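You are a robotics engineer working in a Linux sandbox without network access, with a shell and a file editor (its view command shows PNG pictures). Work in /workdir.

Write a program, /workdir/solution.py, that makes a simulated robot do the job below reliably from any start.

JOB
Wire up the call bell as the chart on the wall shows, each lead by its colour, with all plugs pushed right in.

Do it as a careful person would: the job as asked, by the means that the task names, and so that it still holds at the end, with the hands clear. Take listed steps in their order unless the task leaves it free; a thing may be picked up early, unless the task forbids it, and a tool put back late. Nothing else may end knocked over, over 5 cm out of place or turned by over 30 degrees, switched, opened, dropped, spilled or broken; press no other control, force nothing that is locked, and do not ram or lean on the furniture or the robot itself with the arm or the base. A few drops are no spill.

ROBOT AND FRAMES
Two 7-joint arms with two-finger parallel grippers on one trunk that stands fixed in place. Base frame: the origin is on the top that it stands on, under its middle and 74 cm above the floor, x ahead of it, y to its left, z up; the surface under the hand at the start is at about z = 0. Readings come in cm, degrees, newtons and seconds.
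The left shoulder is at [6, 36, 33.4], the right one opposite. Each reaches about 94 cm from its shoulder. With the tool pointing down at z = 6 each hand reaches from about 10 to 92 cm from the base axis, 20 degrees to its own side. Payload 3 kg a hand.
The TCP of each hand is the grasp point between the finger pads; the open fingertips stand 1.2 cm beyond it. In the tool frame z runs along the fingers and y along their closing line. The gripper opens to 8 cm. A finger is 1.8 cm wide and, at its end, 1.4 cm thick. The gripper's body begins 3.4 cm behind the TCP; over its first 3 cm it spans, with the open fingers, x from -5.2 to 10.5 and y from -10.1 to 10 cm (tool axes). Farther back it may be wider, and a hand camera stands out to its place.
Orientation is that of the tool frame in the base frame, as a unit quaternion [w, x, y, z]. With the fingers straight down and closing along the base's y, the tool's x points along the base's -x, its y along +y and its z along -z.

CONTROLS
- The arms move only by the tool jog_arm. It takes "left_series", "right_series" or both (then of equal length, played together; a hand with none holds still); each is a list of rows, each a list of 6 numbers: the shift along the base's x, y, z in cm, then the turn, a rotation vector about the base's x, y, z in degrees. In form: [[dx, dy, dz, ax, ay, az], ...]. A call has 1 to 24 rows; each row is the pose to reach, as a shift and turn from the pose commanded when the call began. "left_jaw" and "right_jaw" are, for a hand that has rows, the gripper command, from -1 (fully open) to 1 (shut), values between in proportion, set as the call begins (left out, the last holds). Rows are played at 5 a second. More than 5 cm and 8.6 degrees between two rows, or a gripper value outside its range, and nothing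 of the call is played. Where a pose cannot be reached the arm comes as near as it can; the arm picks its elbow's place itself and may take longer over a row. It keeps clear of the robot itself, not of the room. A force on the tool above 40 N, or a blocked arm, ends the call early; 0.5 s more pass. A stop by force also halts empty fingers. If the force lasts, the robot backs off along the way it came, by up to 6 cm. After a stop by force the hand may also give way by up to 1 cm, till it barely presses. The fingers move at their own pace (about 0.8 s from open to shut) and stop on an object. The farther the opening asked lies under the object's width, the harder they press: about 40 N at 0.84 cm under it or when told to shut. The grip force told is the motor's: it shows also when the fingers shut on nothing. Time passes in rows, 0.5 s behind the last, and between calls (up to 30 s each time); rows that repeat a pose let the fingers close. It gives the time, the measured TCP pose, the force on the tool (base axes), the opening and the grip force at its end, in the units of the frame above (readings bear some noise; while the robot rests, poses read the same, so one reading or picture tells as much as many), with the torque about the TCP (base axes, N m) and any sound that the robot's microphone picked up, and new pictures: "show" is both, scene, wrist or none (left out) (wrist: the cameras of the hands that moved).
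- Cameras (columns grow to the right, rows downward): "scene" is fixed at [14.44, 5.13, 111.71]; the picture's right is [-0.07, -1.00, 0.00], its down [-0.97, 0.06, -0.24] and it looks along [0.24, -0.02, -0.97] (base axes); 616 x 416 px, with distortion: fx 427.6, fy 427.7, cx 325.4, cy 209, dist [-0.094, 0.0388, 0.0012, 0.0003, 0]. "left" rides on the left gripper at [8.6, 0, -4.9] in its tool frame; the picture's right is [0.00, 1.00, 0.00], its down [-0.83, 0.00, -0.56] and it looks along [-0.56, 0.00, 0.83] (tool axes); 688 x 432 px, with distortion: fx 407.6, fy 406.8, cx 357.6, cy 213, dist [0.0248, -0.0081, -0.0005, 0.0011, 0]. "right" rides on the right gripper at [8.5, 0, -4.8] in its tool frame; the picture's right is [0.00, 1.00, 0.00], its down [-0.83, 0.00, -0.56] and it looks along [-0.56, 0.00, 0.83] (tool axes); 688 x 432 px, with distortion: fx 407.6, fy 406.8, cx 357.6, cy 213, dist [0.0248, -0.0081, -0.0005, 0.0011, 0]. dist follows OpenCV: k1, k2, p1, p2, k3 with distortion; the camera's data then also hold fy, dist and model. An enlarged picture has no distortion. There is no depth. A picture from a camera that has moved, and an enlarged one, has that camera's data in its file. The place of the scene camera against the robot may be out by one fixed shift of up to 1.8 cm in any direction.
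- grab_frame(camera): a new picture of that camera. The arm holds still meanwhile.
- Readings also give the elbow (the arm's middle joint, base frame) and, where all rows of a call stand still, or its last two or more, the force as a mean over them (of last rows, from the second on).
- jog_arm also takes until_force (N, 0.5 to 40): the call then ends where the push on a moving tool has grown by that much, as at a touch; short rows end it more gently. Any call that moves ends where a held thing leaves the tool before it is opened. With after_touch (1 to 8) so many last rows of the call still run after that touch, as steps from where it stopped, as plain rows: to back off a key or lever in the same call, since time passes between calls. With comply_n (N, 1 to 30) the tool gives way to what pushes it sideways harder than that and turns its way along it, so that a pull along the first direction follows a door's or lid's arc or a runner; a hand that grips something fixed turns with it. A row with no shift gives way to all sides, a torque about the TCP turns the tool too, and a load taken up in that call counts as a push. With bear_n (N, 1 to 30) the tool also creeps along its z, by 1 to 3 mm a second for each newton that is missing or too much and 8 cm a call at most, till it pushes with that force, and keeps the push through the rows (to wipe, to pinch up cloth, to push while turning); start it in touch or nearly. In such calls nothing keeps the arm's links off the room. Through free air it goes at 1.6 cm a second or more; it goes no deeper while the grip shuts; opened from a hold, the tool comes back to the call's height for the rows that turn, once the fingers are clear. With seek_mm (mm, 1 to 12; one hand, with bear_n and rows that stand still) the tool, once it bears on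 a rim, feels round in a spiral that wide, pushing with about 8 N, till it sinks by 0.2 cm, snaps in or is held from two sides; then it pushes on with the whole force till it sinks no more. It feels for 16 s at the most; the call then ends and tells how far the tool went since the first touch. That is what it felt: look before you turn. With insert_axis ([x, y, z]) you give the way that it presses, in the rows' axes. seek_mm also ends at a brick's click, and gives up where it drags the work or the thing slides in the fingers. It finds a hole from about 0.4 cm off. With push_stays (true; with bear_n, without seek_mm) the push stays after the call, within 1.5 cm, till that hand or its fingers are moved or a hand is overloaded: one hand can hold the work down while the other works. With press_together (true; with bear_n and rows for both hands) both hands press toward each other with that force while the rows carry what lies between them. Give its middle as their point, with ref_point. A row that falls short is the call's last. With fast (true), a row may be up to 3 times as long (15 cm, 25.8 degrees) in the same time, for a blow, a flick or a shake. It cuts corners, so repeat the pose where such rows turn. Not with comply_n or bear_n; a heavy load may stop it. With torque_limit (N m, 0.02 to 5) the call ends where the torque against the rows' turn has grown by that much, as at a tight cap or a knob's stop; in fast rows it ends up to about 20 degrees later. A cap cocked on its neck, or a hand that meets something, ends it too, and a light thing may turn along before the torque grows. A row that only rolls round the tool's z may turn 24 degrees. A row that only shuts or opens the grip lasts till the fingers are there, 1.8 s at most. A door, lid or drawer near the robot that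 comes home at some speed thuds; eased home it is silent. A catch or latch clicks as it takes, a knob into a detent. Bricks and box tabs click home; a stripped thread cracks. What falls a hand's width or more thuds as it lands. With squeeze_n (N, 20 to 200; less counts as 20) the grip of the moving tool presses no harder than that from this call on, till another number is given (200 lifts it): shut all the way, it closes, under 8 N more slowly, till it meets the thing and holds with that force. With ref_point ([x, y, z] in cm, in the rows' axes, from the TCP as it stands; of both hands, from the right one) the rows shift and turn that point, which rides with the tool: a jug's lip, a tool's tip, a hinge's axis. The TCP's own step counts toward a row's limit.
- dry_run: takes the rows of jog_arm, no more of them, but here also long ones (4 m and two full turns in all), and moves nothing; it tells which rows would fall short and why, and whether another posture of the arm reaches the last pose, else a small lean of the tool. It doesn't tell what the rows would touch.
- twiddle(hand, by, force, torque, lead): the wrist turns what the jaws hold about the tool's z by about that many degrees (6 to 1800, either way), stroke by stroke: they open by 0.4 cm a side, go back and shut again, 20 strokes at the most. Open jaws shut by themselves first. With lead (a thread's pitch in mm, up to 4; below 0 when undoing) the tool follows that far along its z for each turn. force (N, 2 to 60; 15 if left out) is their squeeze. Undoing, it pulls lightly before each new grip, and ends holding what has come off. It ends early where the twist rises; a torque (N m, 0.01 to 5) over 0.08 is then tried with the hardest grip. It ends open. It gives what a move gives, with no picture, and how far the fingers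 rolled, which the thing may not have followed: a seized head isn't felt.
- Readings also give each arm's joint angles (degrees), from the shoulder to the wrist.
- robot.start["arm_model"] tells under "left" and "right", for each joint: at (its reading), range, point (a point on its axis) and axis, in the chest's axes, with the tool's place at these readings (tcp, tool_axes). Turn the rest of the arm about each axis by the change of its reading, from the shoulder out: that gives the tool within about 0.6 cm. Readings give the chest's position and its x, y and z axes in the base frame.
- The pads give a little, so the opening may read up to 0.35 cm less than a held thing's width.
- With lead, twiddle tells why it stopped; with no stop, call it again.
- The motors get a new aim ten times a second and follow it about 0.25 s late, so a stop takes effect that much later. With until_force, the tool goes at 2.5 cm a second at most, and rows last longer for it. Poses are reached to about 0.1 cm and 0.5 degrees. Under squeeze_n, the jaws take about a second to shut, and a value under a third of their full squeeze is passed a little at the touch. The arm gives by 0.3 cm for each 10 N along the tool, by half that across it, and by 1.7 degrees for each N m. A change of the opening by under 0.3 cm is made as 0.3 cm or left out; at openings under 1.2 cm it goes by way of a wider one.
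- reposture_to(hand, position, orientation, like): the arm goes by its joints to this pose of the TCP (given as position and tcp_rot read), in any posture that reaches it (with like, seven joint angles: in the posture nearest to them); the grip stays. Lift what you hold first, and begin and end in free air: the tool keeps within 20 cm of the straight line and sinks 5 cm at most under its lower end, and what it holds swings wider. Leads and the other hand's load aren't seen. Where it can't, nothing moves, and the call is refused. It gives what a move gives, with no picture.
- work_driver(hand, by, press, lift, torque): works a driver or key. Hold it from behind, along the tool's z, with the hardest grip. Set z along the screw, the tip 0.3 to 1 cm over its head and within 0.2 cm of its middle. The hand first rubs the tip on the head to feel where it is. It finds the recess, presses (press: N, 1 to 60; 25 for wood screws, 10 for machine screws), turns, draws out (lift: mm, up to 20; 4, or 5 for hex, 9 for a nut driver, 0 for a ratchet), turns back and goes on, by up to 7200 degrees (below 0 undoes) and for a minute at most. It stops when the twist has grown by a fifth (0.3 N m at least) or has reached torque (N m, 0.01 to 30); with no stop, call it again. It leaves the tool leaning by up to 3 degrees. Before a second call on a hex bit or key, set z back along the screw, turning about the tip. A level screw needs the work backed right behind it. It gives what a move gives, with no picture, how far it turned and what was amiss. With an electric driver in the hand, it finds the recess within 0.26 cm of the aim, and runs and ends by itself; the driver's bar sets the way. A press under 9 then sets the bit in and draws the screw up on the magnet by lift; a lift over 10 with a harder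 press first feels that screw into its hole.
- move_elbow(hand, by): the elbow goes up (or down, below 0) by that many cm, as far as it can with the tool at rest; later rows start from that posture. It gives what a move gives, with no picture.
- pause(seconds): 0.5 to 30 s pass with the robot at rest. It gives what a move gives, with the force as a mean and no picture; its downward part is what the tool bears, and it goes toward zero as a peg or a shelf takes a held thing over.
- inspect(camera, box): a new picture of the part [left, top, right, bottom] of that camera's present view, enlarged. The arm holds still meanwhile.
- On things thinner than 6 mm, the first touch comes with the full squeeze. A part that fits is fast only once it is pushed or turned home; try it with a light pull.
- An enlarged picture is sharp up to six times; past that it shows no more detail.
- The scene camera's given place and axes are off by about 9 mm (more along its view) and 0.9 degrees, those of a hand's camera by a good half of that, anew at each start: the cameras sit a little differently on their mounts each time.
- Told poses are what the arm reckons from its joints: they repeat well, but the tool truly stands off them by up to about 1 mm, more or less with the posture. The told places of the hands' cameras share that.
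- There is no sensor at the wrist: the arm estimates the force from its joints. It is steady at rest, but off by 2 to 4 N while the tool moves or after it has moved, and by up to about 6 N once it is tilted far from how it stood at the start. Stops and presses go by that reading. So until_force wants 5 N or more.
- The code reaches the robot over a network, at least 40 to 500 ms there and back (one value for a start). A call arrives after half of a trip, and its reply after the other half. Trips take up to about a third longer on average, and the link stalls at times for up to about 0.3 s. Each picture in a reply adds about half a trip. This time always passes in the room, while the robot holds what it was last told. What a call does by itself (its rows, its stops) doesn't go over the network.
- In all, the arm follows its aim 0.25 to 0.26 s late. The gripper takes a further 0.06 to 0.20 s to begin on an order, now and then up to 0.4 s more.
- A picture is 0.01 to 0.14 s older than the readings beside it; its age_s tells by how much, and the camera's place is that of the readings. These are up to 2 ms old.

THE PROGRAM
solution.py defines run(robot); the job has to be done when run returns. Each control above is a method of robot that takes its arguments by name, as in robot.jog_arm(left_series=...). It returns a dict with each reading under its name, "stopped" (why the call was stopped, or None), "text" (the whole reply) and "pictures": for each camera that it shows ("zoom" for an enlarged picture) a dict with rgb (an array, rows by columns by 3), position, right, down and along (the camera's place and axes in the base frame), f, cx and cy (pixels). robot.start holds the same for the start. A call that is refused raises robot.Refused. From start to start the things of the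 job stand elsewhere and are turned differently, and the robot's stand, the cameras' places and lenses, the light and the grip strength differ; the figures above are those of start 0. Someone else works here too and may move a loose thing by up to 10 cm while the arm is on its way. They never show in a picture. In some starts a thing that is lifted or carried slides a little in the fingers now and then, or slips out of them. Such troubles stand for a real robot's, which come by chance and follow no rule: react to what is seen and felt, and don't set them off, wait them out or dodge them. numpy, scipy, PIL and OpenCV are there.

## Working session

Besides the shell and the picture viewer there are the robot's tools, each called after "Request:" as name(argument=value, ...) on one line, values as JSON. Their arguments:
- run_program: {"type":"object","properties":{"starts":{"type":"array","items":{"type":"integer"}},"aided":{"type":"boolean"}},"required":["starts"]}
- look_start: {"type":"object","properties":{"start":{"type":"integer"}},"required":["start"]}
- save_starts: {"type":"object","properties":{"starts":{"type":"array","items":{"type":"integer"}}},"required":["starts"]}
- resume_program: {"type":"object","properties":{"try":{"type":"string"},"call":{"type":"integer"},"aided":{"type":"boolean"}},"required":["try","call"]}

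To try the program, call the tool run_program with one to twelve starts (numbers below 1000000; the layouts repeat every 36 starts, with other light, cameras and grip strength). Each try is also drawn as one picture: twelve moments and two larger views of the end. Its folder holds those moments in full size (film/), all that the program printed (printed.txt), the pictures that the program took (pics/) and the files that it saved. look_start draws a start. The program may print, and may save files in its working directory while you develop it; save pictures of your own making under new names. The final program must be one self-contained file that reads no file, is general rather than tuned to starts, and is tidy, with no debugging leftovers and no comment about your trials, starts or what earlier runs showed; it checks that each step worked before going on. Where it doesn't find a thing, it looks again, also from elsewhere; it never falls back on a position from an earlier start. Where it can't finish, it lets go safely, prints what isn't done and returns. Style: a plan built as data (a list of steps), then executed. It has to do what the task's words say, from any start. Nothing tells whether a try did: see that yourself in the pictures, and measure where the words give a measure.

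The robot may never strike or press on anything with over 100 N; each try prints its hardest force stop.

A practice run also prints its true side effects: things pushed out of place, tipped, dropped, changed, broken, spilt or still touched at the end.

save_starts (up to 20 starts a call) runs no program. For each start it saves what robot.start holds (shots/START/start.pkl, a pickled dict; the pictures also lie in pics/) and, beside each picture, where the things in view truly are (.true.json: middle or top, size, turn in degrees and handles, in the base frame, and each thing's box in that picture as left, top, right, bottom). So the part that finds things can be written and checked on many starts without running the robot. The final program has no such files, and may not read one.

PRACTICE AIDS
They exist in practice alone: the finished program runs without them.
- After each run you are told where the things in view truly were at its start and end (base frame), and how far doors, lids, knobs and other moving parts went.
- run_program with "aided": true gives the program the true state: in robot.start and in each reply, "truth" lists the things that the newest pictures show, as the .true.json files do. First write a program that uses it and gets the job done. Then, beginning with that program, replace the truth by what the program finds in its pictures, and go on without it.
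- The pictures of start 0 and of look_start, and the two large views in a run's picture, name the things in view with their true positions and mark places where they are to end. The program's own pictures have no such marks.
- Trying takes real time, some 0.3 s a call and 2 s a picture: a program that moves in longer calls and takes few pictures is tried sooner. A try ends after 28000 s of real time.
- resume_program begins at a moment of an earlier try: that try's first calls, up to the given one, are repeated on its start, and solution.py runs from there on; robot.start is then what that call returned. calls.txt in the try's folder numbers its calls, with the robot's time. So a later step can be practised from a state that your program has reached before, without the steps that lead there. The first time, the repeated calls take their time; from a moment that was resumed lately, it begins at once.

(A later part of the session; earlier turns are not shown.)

```bash
cd /workdir && cat src/00_head.py src/70_skills.py
```

```text
from collections import Counter, namedtuple
from contextlib import suppress
from heapq import heappop, heappush
from itertools import combinations, cycle, permutations, product

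import cv2
import numpy as np
from scipy.ndimage import map_coordinates
from scipy.optimize import least_squares
from scipy.spatial.distance import cdist
from scipy.spatial.transform import Rotation

UP = np.array([0.0, 0.0, 1.0])
CAMERA_PLACE = np.array([8.6, 0.0, -4.9])
CAMERA_AXIS = np.array([-0.5616, 0.0, 0.8274])
ELBOW_UP = np.array([0.0, -10.0, 0.0, 140.0, 0.0, 50.0, 0.0])
HAND_BALLS = np.array([[0, y, -6.8, 3.4] for y in (-7.5, -2.5, 2.5, 7.5)]
                      + [[9.2, 0, -6.0, 1.8], [-4.0, 0, -6.2, 2.5], [0, 4.5, -0.5, 1.7], [0, -4.5, -0.5, 1.7]])
WALL_BEHIND, WALL_LEFT, WALL_RIGHT, BOXES_TOP = 8.5, 50.0, -57.5, 14.6
MAST = np.array([[1, 0, 6, 8], [-2, 0, 20, 5], [-5, 0, 32, 5], [-8, 0, 44, 5], [-11, 0, 56, 5], [-14, 0, 68, 6], [-15, 0, 85, 13]])
LINK_BALLS = 10
ELBOW_INWARD = 88.0
HAND_BOXES = np.array([[[-2.2, -10.2, -10.0], [2.2, 10.2, -3.4]], [[-5.2, -1.8, -8.0], [0.0, 1.8, -4.5]],
                       [[0.0, -2.3, -9.0], [9.6, 2.3, -4.7]]])
SURVEY_VIEWS = [(14, 34, 0, 0), (16, 28, 35, 10), (8, 28, -30, 10), (2, 21, 0, 25), (20, 21, 0, 25)]
SCAN_VIEWS = [(15, 34, 0, 0), (-15, 34, 0, 0), (0, 44, 0, -16), (28, 36, 25, -8), (-28, 36, -25, -8), (10, 28, -30, 0),
              (-10, 28, 30, 0)]
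GUARD = 8.0
PLUG_OPENING, CABLE_OPENING, THIN = 2.3, 1.5, 0.08
PUSH_TILT, BODY_HOLD, BOOT_HOLD = 24.0, np.array([-2.7, 0.0, 0.87]), np.array([-4.5, 0.0, 0.47])
RING_RADIUS, SOCKET_HEIGHT = 0.92, 5.1
BOARD_TOP, WOOD = 0.6, np.array([145.0, 100.0, 60.0])
BODY_LENGTH, BODY_RADIUS = 3.0, 0.7
FINGERTIPS = np.array([0.0, 2.75, 9.2])
PIN_LENGTH = {"black": 1.0, "red": 3.0, "green": 3.0, "blue": 3.0, "yellow": 3.0}
COLOURS = list(PIN_LENGTH)
CABLE_LENGTH, TETHER = 38.0, 31.0
WAYPOINTS = [(34, 0, 32), (30, 16, 36), (30, -16, 36), (24, 0, 46), (42, 32, 40)]
SIDE_VIEWS = [(110, 0), (135, 0), (90, 0), (65, 0), (42, 10), (42, 0), (28, 5), (15, 10), (5, 15)]
HOME_GAP = 0.3
FREE, TIGHT = 3.0, 8.0
CLEAR_HEIGHT = 21.0
SHAKES = [(2.4, 0, 0), (2.4, 0, 3), (4.0, -35, 3), (4.0, 35, 3), (4.0, -35, 0), (4.0, 35, 0), (2.4, 0, -3)]
CROSSING = 4.0
LEEWAY = np.array([10, 3, 3, 8, 8, 3, 3, 15])
ARM_GIVE, FULL_PUSH, LAST_PUSH = 0.025, 38.0, 15.0
BOARD_FRONT, BOARD_LEFT, BOARD_RIGHT = -30.5, 35.5, -33.5
CABLE_GRIPS = [(0, 1.5), (28, 2.3), (-28, 2.3), (52, 3.9), (-52, 3.9), (68, 6.4), (-68, 6.4)]
CHART_INKS = {"black": (0.25, 0.25, 0.25), "red": (0.9, 0.2, 0.2), "green": (0.2, 0.65, 0.3), "blue": (0.2, 0.4, 0.95),
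              "yellow": (1.0, 0.85, 0.2)}
CHART_VIEWS = [(-3, 33, 40), (2, 33, 44), (-8, 33, 44), (-3, 30, 36), (-3, 38, 46)]
TRIES, ROUNDS, PATIENCE = 3, (TIGHT, 2 * TIGHT, 4 * TIGHT, 8 * TIGHT), 6000.0


# ---------------------------------------------------------------- the work

class Socket:
    """gap is how far a plug still stands out of it, or None if it is empty; firm is whether that was pushed to its stop."""

    def __init__(self, place):
        self.place, self.colour, self.gap, self.firm = place, None, None, False

    @property
    def filled(self):
        return self.gap is not None

    @property
    def done(self):
        return self.filled and self.firm and self.gap < HOME_GAP


class Job:
    """What is known of the call bell, and the steps that wire it."""

    def __init__(self, robot):
        self.rig, self.sockets, self.loose = Rig(robot), [], []
        self.hands = list(self.rig.hands.values())
        self.sightings, self.survey_shifts = [], cycle([0, 4, -4])
        self.lined_up, self.waiting, self.lead = [], [], None
        self.mishaps, self.tight = Counter(), TIGHT

    @property
    def room(self):
        return self.rig.room

    def hands_for(self, y):
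        """Both hands, first the one that works best at y: the one from across."""
        return sorted(self.hands, key=lambda hand: hand.sign * y)

    def ends(self, colour):
        """The two sockets of a lead, the left one first."""
        return [socket for socket in self.sockets if socket.colour == colour]

    def seated(self, socket, gap=0.0):
        return Plug(socket.colour, socket.place - gap * self.room.inward, self.room.inward)

    def unfinished(self):
        """The colours of the leads that are not yet home at both ends."""
        return [colour for colour in COLOURS if sum(socket.done for socket in self.ends(colour)) < 2]

    def solid(self):
        """Points on the plugs that are in."""
        hoops = [self.seated(socket, socket.gap).hoop(along, BODY_RADIUS)
                 for socket in self.sockets if socket.filled for along in np.arange(-4.0, 0.1, 1.0)]
        return np.vstack([np.zeros((0, 3))] + hoops)

    # -------- looking

    def park(self):
        for hand in self.hands:
            hand.park()

    def survey(self):
        """Finds the sockets from many sides, which also tells how each camera sits on its hand."""
        aside = next(self.survey_shifts)
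        self.park()
        for hand, (y, distance, yaw, tilt) in product(self.hands, SURVEY_VIEWS):
            target = self.room.world([0, aside - hand.sign * y, SOCKET_HEIGHT])
            view = self.glance([hand], [camera_pose(target, distance, -hand.sign * yaw * share, tilt) for share in (1, 0.5, 0)])
            self.sightings += [(hand, view, pixel) for pixel in find_rings(view, self.room)]
        for _ in range(2):
            groups = socket_row(self.sightings)
            if len(groups) < 2 * len(COLOURS):
                raise Setback("too few sockets were found")
            places, misses = adjust(groups, self.hands)
        if np.median(np.abs(misses)) > 0.6:
            raise Setback("the pictures of the sockets do not agree")
        self.sockets = [Socket(place) for place in places]
        middle = (places[0] + places[-1]) / 2
        self.rig.room = Room(np.r_[middle[:2], places[:, 2].mean() - SOCKET_HEIGHT], heading(places[0] - places[-1]) - 90, 0.0)

    def read_chart(self):
        """Gives the sockets their colours, by matching the words on the chart with the words over the sockets."""
        views = {view.remount(hand.mount) for hand, view, _ in self.sightings}
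        labels = [socket_words(views, self.room, socket.place) for socket in self.sockets]
        for y, z, distance in CHART_VIEWS:
            poses = [camera_pose(self.room.world([WALL_BEHIND, y, z]), distance, self.room.yaw, tilt) for tilt in (36, 28, 20)]
            wiring = match_chart(chart_rows(self.glance(self.hands[::-1], poses), self.room), labels)
            if wiring:
                for number, colour in wiring.items():
                    self.sockets[number].colour = colour
                return
        self.survey()
        raise Setback("the chart does not match the words over the sockets")

    def glance(self, hands, poses):
        """A picture from the first of poses that one of hands can take."""
        for hand, pose in product(hands, poses):
            q = hand.best_posture(pose)[1]
            if q is not None:
                hand.other.park()
                if hand.route(q):
                    hand.swing(pose, q)
                    return hand.look()
        raise Setback(f"neither arm can look from {np.round(poses[0].p)}")

    def note_plugs(self, board):
        """Updates the loose plugs with what a map shows, and returns the ones it shows."""
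        seated = [board.drop(self.seated(socket, socket.gap).middle) for socket in self.sockets if socket.filled]
        found = [plug for plug in board.plugs() if all(np.linalg.norm(plug.middle - image) > 1.5 for image in seated)]
        shown = board.sample(cv2.erode(board.seen.astype(np.uint8), np.ones((31, 31))),
                             np.reshape([plug.middle for plug in self.loose], (-1, 3)), order=0)
        self.loose = found + [plug for plug, visible in zip(self.loose, shown) if not visible
                              and all(np.linalg.norm(plug.middle - other.middle) > 1.2 for other in found)]
        return found

    def scan_board(self, colour=None):
        """Looks for loose plugs: over the board, or from more and more sides till those of a colour are found."""
        for y, distance, yaw, tilt in SCAN_VIEWS if colour else SCAN_VIEWS[:2]:
            target = self.room.world([-15, y, 0])
            poses = [camera_pose(target, distance, share * yaw, tilt) for share in (1, 0.5, 0)]
            self.note_plugs(BoardMap(self.glance(self.hands_for(y), poses), self.room))
            if colour and len(self.pairs(colour)) == sum(not socket.filled for socket in self.ends(colour)):
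                return

    def pairs(self, colour):
        """The lead's empty sockets, each with a loose plug, in the order that disturbs the second plug least."""
        def disturbance(pairs):
            (socket, first), (other, second) = pairs
            flank = np.sign(second.middle[1] - first.middle[1])
            aside = flank * (second.middle[1] - socket.place[1])
            return 3 * max(0.0, 7 - aside) + max(0.0, aside - 14) + CROSSING * (flank * (other.place[1] - socket.place[1]) < 0)

        sockets = [socket for socket in self.ends(colour) if not socket.filled]
        plugs = [plug for plug in self.loose if plug.colour == colour][:len(sockets)]
        if len(plugs) < 2:
            return [(min(sockets, key=lambda socket: abs(socket.place[1] - plug.middle[1])), plug) for plug in plugs]
        return min((list(zip(*order)) for order in product(permutations(sockets), permutations(plugs))), key=disturbance)

    def next_plugs(self, colour):
        """The pair that comes next, and the other one if its plug lies close by."""
        pairs = self.pairs(colour)
        return [pair for pair in pairs if np.linalg.norm(pair[1].middle - pairs[0][1].middle) < 13]

    def study(self, colour):
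        """Looks at a lead's loose plugs from above and from both sides. Returns their spots, the next one first."""
        for _ in range(3):
            if len(self.pairs(colour)) < sum(not socket.filled for socket in self.ends(colour)):
                self.scan_board(colour)
            expected = self.next_plugs(colour)
            if not expected:
                raise Setback(f"no loose {colour} plug was found")
            middle = np.mean([plug.middle for _, plug in expected], axis=0)
            hands = self.hands_for(middle[1] + expected[0][0].place[1])
            poses = [camera_pose(middle - 2 * self.room.inward, distance, 0, tilt)
                     for distance, tilt in product((27, 33), (-8, -16, 0))]
            boards = [BoardMap(self.glance(hands, poses), self.room)]
            found, pairs = self.note_plugs(boards[0]), self.next_plugs(colour)
            if len(pairs) >= len(expected) and all(plug in found and np.linalg.norm(plug.middle - middle) < 8 for _, plug in pairs):
                break
            self.loose = [plug for plug in self.loose if all(plug is not lost for _, lost in expected)]
        else:
            raise Setback(f"the {colour} plugs were not found again")
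        for side in (1, -1):
            poses = [camera_pose(middle - 1.5 * self.room.inward, distance, side * yaw, tilt)
                     for (yaw, tilt), distance in product(SIDE_VIEWS, (27, 33))]
            boards.append(BoardMap(self.glance(hands, poses), self.room))
        scene, spots = Scene(boards, middle, found, self.solid()), []
        for socket, rough in pairs:
            plug, fit = fit_plug(rough, boards)
            if fit < 0.6:
                raise Setback(f"a {colour} plug was moved")
            other = next(end for end in self.ends(colour) if end is not socket)
            partner = next((loose for _, loose in self.pairs(colour) if loose is not rough), None if other.filled else plug)
            spots.append(Spot(scene, plug, socket, other if spots or other.filled else None, partner))
        return spots

    def check(self, *sockets):
        """Measures from straight above how far the plugs stand out of some sockets, or of all that the chart names."""
        sockets = sockets or [socket for socket in self.sockets if socket.colour]
        while sockets:
            group = [socket for socket in sockets if sockets[0].place[1] - socket.place[1] < 19]
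            sockets = sockets[len(group):]
            middle = np.mean([socket.place for socket in group], axis=0)
            Rs = [attitude(self.room.yaw + 180, tilt) for tilt in (-14, -22, -6)]
            poses = [Pose(middle - 0.8 * self.room.inward + height * UP - R @ CAMERA_PLACE, R)
                     for height, R in product((22, 26), Rs)]
            board = BoardMap(self.glance(self.hands_for(middle[1]), poses), self.room, middle[2])
            for socket in group:
                fits = [fit_plug(self.seated(socket, gap), [board]) for gap in np.arange(0, PIN_LENGTH[socket.colour], 0.9)]
                plug, fit = max(fits, key=lambda entry: entry[1])
                along, across, _ = self.seated(socket).local(plug.shoulder)
                inside = fit > 0.55 and abs(across) < 0.6 and -along < 0.8 * plug.pin and plug.axis @ self.room.inward > 0.95
                socket.gap, socket.firm = max(0.0, -along) if inside else None, socket.firm and inside
                note("   CHECK", socket.colour, round(socket.place[1]), round(fit, 2), round(-along, 2), round(across, 2), round(heading(plug.axis)), socket.gap is not None)

    # -------- choosing

    def lead_order(self):
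        """The waiting leads, in the order in which they get least in each other's way."""
        pairs = {colour: self.pairs(colour) for colour in self.waiting}
        plugs = {colour: [tethered(plug, pairs[colour][0][0].place) if second else plug
                          for second, (_, plug) in enumerate(pairs[colour])] for colour in pairs}
        lying = {colour: sprawl([plug for _, plug in pairs[colour]]) for colour in pairs}
        hanging = {colour: arch(*[socket.place for socket in self.ends(colour)], self.room) for colour in pairs}

        def hindrance(points, colour, margin):
            return sum(min(1.0, crowding(points, push_pose(plug), margin=margin) / 6) for plug in plugs[colour])

        def dragging(early, late):
            """Of two leads that cross, the one farther back mostly lies on top, and would be dragged along."""
            if not len(lying[early]) or not len(lying[late]) or cdist(lying[early], lying[late]).min() > 0.8:
                return 0.0
            return 4.0 * ramp(lying[early][:, 0].mean() - lying[late][:, 0].mean(), -1.0, 2.0)

        cost = {(early, late): hindrance(lying[late], early, 0.7) + hindrance(hanging[early], late, 1.0)
                + 0.3 * hindrance(hanging[early], late, 3.0) + dragging(early, late)
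                for early, late in permutations(pairs, 2)}
        return min(permutations(pairs), key=lambda order: sum(cost[pair] for pair in combinations(order, 2)))

    def reach(self, grip, then, hands, finish=()):
< truncated lines 272-278 >
...ions = [(*hand.best_posture(path[0], path[1:], low=True), hand) for hand in hands]
        options = [(min(comfort, 12) - 3 * hands.index(hand), hand, q) for comfort, q, hand in options if q is not None]
        return max(options, key=lambda option: option[0])[1:] if options else None

    def carry_route(self, grip, way_out, socket, roll):
        """The poses from a grip on the board to just before the socket, and the pose with the plug home."""
        home = push_pose(self.seated(socket), roll)
        front = home.shifted(-(PIN_LENGTH[socket.colour] + 0.6) * self.room.inward)
        over, clear = front.shifted(3.5 * UP), grip.shifted(0.4 * UP + way_out)
        return [grip.shifted(0.4 * UP), clear, raised(clear, over.p[2]), over, front], home

    def reach_socket(self, grip, way_out, socket):
        """A hand, its posture and its roll about the pin for taking a plug straight to its socket, or None."""
        hands = self.hands_for(socket.place[1])
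        for rolled, group in ((0, hands), (1, hands[:1]), (1, hands[1:])):
            roll = 8.0 * rolled * group[0].sign
            route, home = self.carry_route(grip, way_out, socket, roll)
            choice = self.reach(grip, route[:3], group, route[3:] + [home])
            if choice:
                return (*choice, roll)
        return None

    def good_places(self, spot, doubt):
        """The open places from which an arm could plug the plug in, even if it lands doubt cm short; the best first."""
        verdicts = []
        for cost, place in spot.open_places()[:150]:
            good = next((good for near, good in verdicts if np.linalg.norm(near - place.middle) < 2.2), None)
            if good is None:
                later = spot.when_taken(place)
                later = later.headed(heading(later.axis) * (1 + 0.15 * doubt), -doubt * self.room.inward)
                good = self.reach_socket(push_pose(later), np.zeros(3), spot.socket) is not None
                verdicts.append((place.middle, good))
            if good:
                yield cost, place

    def choose_move(self, spot, tolerance, doubt):
        """A hand, its posture, a grip and a route that move a plug to where it can be taken, or None."""
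        grips = [grip for grip in spot.moving_grips() if grip.crowding < tolerance]
        hands = self.hands_for(spot.plug.middle[1] + spot.socket.place[1])
        best, least, failed = None, np.inf, Counter()
        for cost, place in self.good_places(spot, doubt) if grips else ():
            if cost + min(grip.awkward for grip in grips) > least:
                break
            for effort, grip in spot.efforts(grips, place):
                if cost + effort < least and failed[id(grip)] < 3:
                    route = spot.move_route(grip, place)
                    total = cost + effort + spot.snagging(route)
                    choice = total < least and self.reach(grip.pose, route, hands)
                    failed[id(grip)] += choice is None
                    if choice:
                        best, least, chosen = (*choice, grip, route), total, place
        note("   moving", *(("lever", best[2].lever, "skew", best[2].skew, "crowd", round(best[2].crowding, 1), "awk", round(best[2].awkward, 1), "snag", round(spot.snagging(best[3]), 1), np.round(spot.plug.shoulder, 1), "->", np.round(chosen.shoulder, 1), round(heading(chosen.axis)), "trouble", round(spot.trouble(chosen, 0.1), 1), "cost", round(least, 1)) if best else ("NONE", len(grips))))
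        return best

    # -------- handling

    def take(self, hand, q, grip, spot=None):
        """Comes down and takes hold, after a last look from close by at the spot's plug. Returns the pose of the hold."""
        pose = grip.pose
        hand.swing(backed(pose).shifted(6 * UP), q, grip.opening)
        hand.move(backed(pose), until_force=GUARD)
        if spot:
            close = BoardMap(hand.look(), self.room)
            plug = fit_plug(spot.plug, [spot.scene.boards[0], close])[0]
            if Outline(close, plug).overlap(plug) < 0.55 or np.linalg.norm(plug.middle - spot.plug.middle) > 0.6:
                raise Setback(f"the {plug.colour} plug was moved")
            pose = spot.plug.carries(pose, plug)
        hand.jog(pose.shifted(-2.5 * pose.R[:, 2]), pose, step=0.5, until_force=GUARD)
        if hand.pose.gap(pose)[0] > 0.35:
            raise Setback("something lies under the fingers")
        hand.set_jaws(0.0)
        if not hand.holds(grip.least):
            raise Setback("the fingers did not get their hold")
        return pose

    def let_go(self, hand):
        """Opens the fingers and takes the hand up, shaking off a cable that has caught on them."""
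        if hand.reading("opening") < PLUG_OPENING - 0.2:
            hand.set_jaws(PLUG_OPENING + 0.1)
        hand.aim = hand.pose
        if hand.pose.p[2] < 7 and hand.can_jog(backed(hand.pose)):
            hand.jog(backed(hand.pose), until_force=GUARD + 2)
        low = hand.pose
        for opening, twist, ahead in SHAKES:
            slack = Pose(low.p + ahead * self.room.inward, turn("z", twist) @ low.R)
            ways = [[slack, raised(slack, height)] for height in (CLEAR_HEIGHT, 14) if height > low.p[2]]
            way = next((way for way in ways if hand.can_jog(*way)), None)
            if way is None and twist == ahead == 0:
                return
            if way and hand_is_clear(slack, self.room, self.solid()) or twist == ahead == 0:
                if not hand.jog(*way, opening=opening, until_force=GUARD + 2)["stopped"]:
                    return
                note("   HOOKED", opening, twist, ahead)
                hand.jog(raised(hand.pose, low.p[2]), until_force=2 * GUARD)
        raise Setback(f"the {hand.side} hand is caught in a cable")

    def free_hands(self):
        """Lets go of whatever is held, and lifts the hands off the work."""
        for hand in self.hands:
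            if hand.pose.p[2] < 16 or hand.holds(THIN):
                self.let_go(hand)

    def enter(self, hand, home, pin):
        """Brings the held plug's pin into the socket before it, feeling for the hole if it meets the rim."""
        def depth():
            return pin - (home.p - hand.pose.p) @ self.room.inward

        hand.jog(home, step=0.3, until_force=GUARD)
        if depth() < 0.15:
            hand.jog(bear_n=14, seek_mm=5, insert_axis=self.room.inward.tolist())
        if depth() < 0.15:
            raise Setback("the pin did not find its socket")

    def push_home(self, hand, home):
        """Pushes the held plug on, giving way to the sides, till it snaps, and then up to its stop. Returns the hardest push."""
        hardest = 0.0
        for beyond in (0.7, 1.5):
            if not self.rig.snapped:
                goal = hand.pose.shifted(((home.p - hand.pose.p) @ self.room.inward + beyond) * self.room.inward)
                stopped = hand.jog(goal, step=0.2, until_force=FULL_PUSH, comply_n=3)["stopped"]
                hardest = max(hardest, FULL_PUSH if stopped else -hand.reading("force") @ self.room.inward)
                hand.relax()
        if self.rig.snapped:
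            hand.jog(hand.aim.shifted(1.0 * self.room.inward), step=0.12, until_force=LAST_PUSH)
            hand.relax()
        return hardest

    def plug_in(self, spot, grip, hand, q, roll):
        held, socket = self.take(hand, q, grip, spot), spot.socket
        route, home = self.carry_route(held, spot.way_out(), socket, roll)
        try:
            hand.move(*route, until_force=GUARD + 2)
            peek(hand)
            if not hand.holds(1.0):
                raise Setback(f"the {socket.colour} plug slipped out")
            self.rig.snapped = False
            self.enter(hand, home, spot.plug.pin)
            self.push_home(hand, home)
        except Setback:
            self.put_back(hand, route)
            self.let_go(hand)
            self.check(socket)
            raise
        socket.gap, socket.firm = 0.0, self.rig.snapped
        if not socket.firm and spot.plug.pin < 2:
            self.put_back(hand, route)
        self.let_go(hand)
        if not socket.firm:
            self.check(socket)
        if not socket.filled:
            raise Setback(f"the {socket.colour} plug did not stay in")
        self.loose.remove(min(self.loose, key=lambda plug: np.linalg.norm(plug.middle - spot.plug.middle)))

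    def put_back(self, hand, route):
        """Draws a plug that is still held off the boxes, unless it is fast in its socket, and lays it down where it was."""
        if hand.holds(THIN):
            hand.aim = hand.pose
            out = hand.pose.shifted(min(0.0, (route[-1].p - hand.pose.p) @ self.room.inward) * self.room.inward)
            way = [out, raised(out, route[2].p[2]), route[2], route[1]] if out.p[2] > 4 else []
            if way and hand.can_jog(*way) and not hand.jog(out, step=0.3, until_force=GUARD)["stopped"]:
                hand.jog(*way[1:], until_force=2 * GUARD)

    def press_in(self, socket):
        """Takes a plug that stands out of its socket by its boot, and pushes it home from behind."""
        grip = Grip(push_pose(self.seated(socket, socket.gap), hold=BOOT_HOLD), least=THIN)
        home = push_pose(self.seated(socket), hold=BOOT_HOLD)
        choice = self.reach(grip.pose, [], self.hands_for(socket.place[1]), [home])
        if choice is None:
            raise Setback(f"neither arm reaches the {socket.colour} plug in its socket")
        try:
            self.take(*choice, grip)
            self.rig.snapped = False
            socket.firm = self.push_home(choice[0], home) > FULL_PUSH - 6 or self.rig.snapped
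        finally:
            self.let_go(choice[0])
            self.check(socket)
        if not socket.done:
            raise Setback(f"the {socket.colour} plug is not home")

    def make_room(self, spot):
        """Moves a plug to where it can be taken. Tells whether there was a way to."""
        choice = self.choose_move(spot, FREE, 1.5) or self.choose_move(spot, self.tight, 0.0)
        if choice:
            hand, q, grip, route = choice
            self.take(hand, q, grip, None if grip.lever else spot)
            if hand.jog(*route, until_force=GUARD + 2)["stopped"]:
                hand.jog(hand.pose.towards(route[0], 0.4), until_force=2 * GUARD)
            moved = hand.pose.p - grip.pose.p
            self.loose = [plug.headed(heading(plug.axis), moved * [1, 1, 0])
                          if np.linalg.norm(plug.middle - spot.plug.middle) < 1 else plug for plug in self.loose]
            self.let_go(hand)
        return choice is not None

    def plug_next(self, colour):
        """Puts a lead's next plug into its socket, after moving it or its partner into the open where need be."""
        for moves in range(6):
            if self.rig.state["time"] > PATIENCE:
                raise Blocked("it is taking too long")
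            spot, *others = self.study(colour)
            grip = spot.push_grip()
            choice = self.reach_socket(grip.pose, spot.way_out(), spot.socket)
            note("   plug", colour, np.round(spot.plug.shoulder, 1), round(heading(spot.plug.axis)), "to", round(spot.socket.place[1]), "push", round(grip.crowding, 1), choice and (choice[0].side, choice[2]), "out", np.round(spot.way_out(), 1), "cable", len(spot.cable), [(np.round(o.plug.shoulder, 1), round(heading(o.when_taken(o.plug).axis)), round(o.trouble(o.plug, 0.1), 1)) for o in others])
            keep(self, [spot] + others)
            if choice is None or grip.crowding > (FREE if moves < 2 else TIGHT) or self.mishaps[colour] > 1:
                self.mishaps[colour] = min(self.mishaps[colour], 1)
                if self.make_room(spot):
                    continue
            if moves < 3 and any(other.trouble(other.plug, 0.1) > TIGHT and self.make_room(other) for other in others):
                continue
            if choice is None or grip.crowding > self.tight:
                break
            self.mishaps[colour] += 1
            self.plug_in(spot, grip, *choice)
            self.mishaps[colour] = 0
            return
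        raise Blocked(f"a {colour} plug lies where it cannot be taken")

    def begin_round(self, tight):
        """Lines up the leads that are not yet home; tight is the most crowded grip that will be tried."""
        self.lined_up = [colour for colour in self.unfinished() if self.ends(colour)]
        self.waiting, self.tight = list(self.lined_up), tight

    def choose_lead(self):
        """Looks how the waiting leads lie by now, and picks the one to wire next, if any is left."""
        self.lead = None
        if self.waiting:
            self.scan_board()
            self.lead = self.lead_order()[0]
            note("   ORDER", self.lead_order())
            self.waiting.remove(self.lead)

    def wire(self):
        """Gets both plugs of the chosen lead home."""
        while self.lead in self.unfinished():
            standing = [socket for socket in self.ends(self.lead) if socket.filled and not socket.done]
            if standing:
                self.press_in(standing[0])
            else:
                self.plug_next(self.lead)


# ---------------------------------------------------------------- the plan

Step = namedtuple("Step", "words action arguments wanted", defaults=((), lambda job: True))


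def build_plan():
    """Learn the sockets and the chart; wire the leads one by one, in further rounds if some are left over; withdraw."""
    plan = [Step("find the sockets", Job.survey),
            Step("read the chart", Job.read_chart, wanted=lambda job: job.sockets)]
    for tight in ROUNDS:
        plan += [Step("line up the leads", Job.begin_round, (tight,))]
        plan += [Step("choose the next lead", Job.choose_lead),
                 Step("wire the {job.lead} lead", Job.wire, wanted=lambda job: job.lead)] * len(COLOURS)
        plan += [Step("check all plugs", Job.check, wanted=lambda job: job.lined_up)]
    return plan + [Step("let go", Job.free_hands), Step("take the hands clear", Job.park)]


def attempt(job, step):
    """Tries a step till it works, letting go after each failure."""
    for _ in range(TRIES):
        note("=====", step.words.format(job=job)) if step.action not in (Job.choose_lead, Job.begin_round) else None
        try:
            return step.action(job, *step.arguments)
        except Exception as trouble:
            note("SETBACK", repr(trouble), "" if isinstance(trouble, Setback) else traceback.format_exc())
            print(f"could not {step.words.format(job=job)}: {trouble}")
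            with suppress(Setback):
                job.free_hands()
            if isinstance(trouble, Blocked):
                break


def run(robot):
    job = Job(robot)
    for step in build_plan():
        if step.wanted(job):
            attempt(job, step)
    finale(job)
    for colour in job.unfinished():
        print(f"not done: the {colour} lead is not pushed home at both ends")
```

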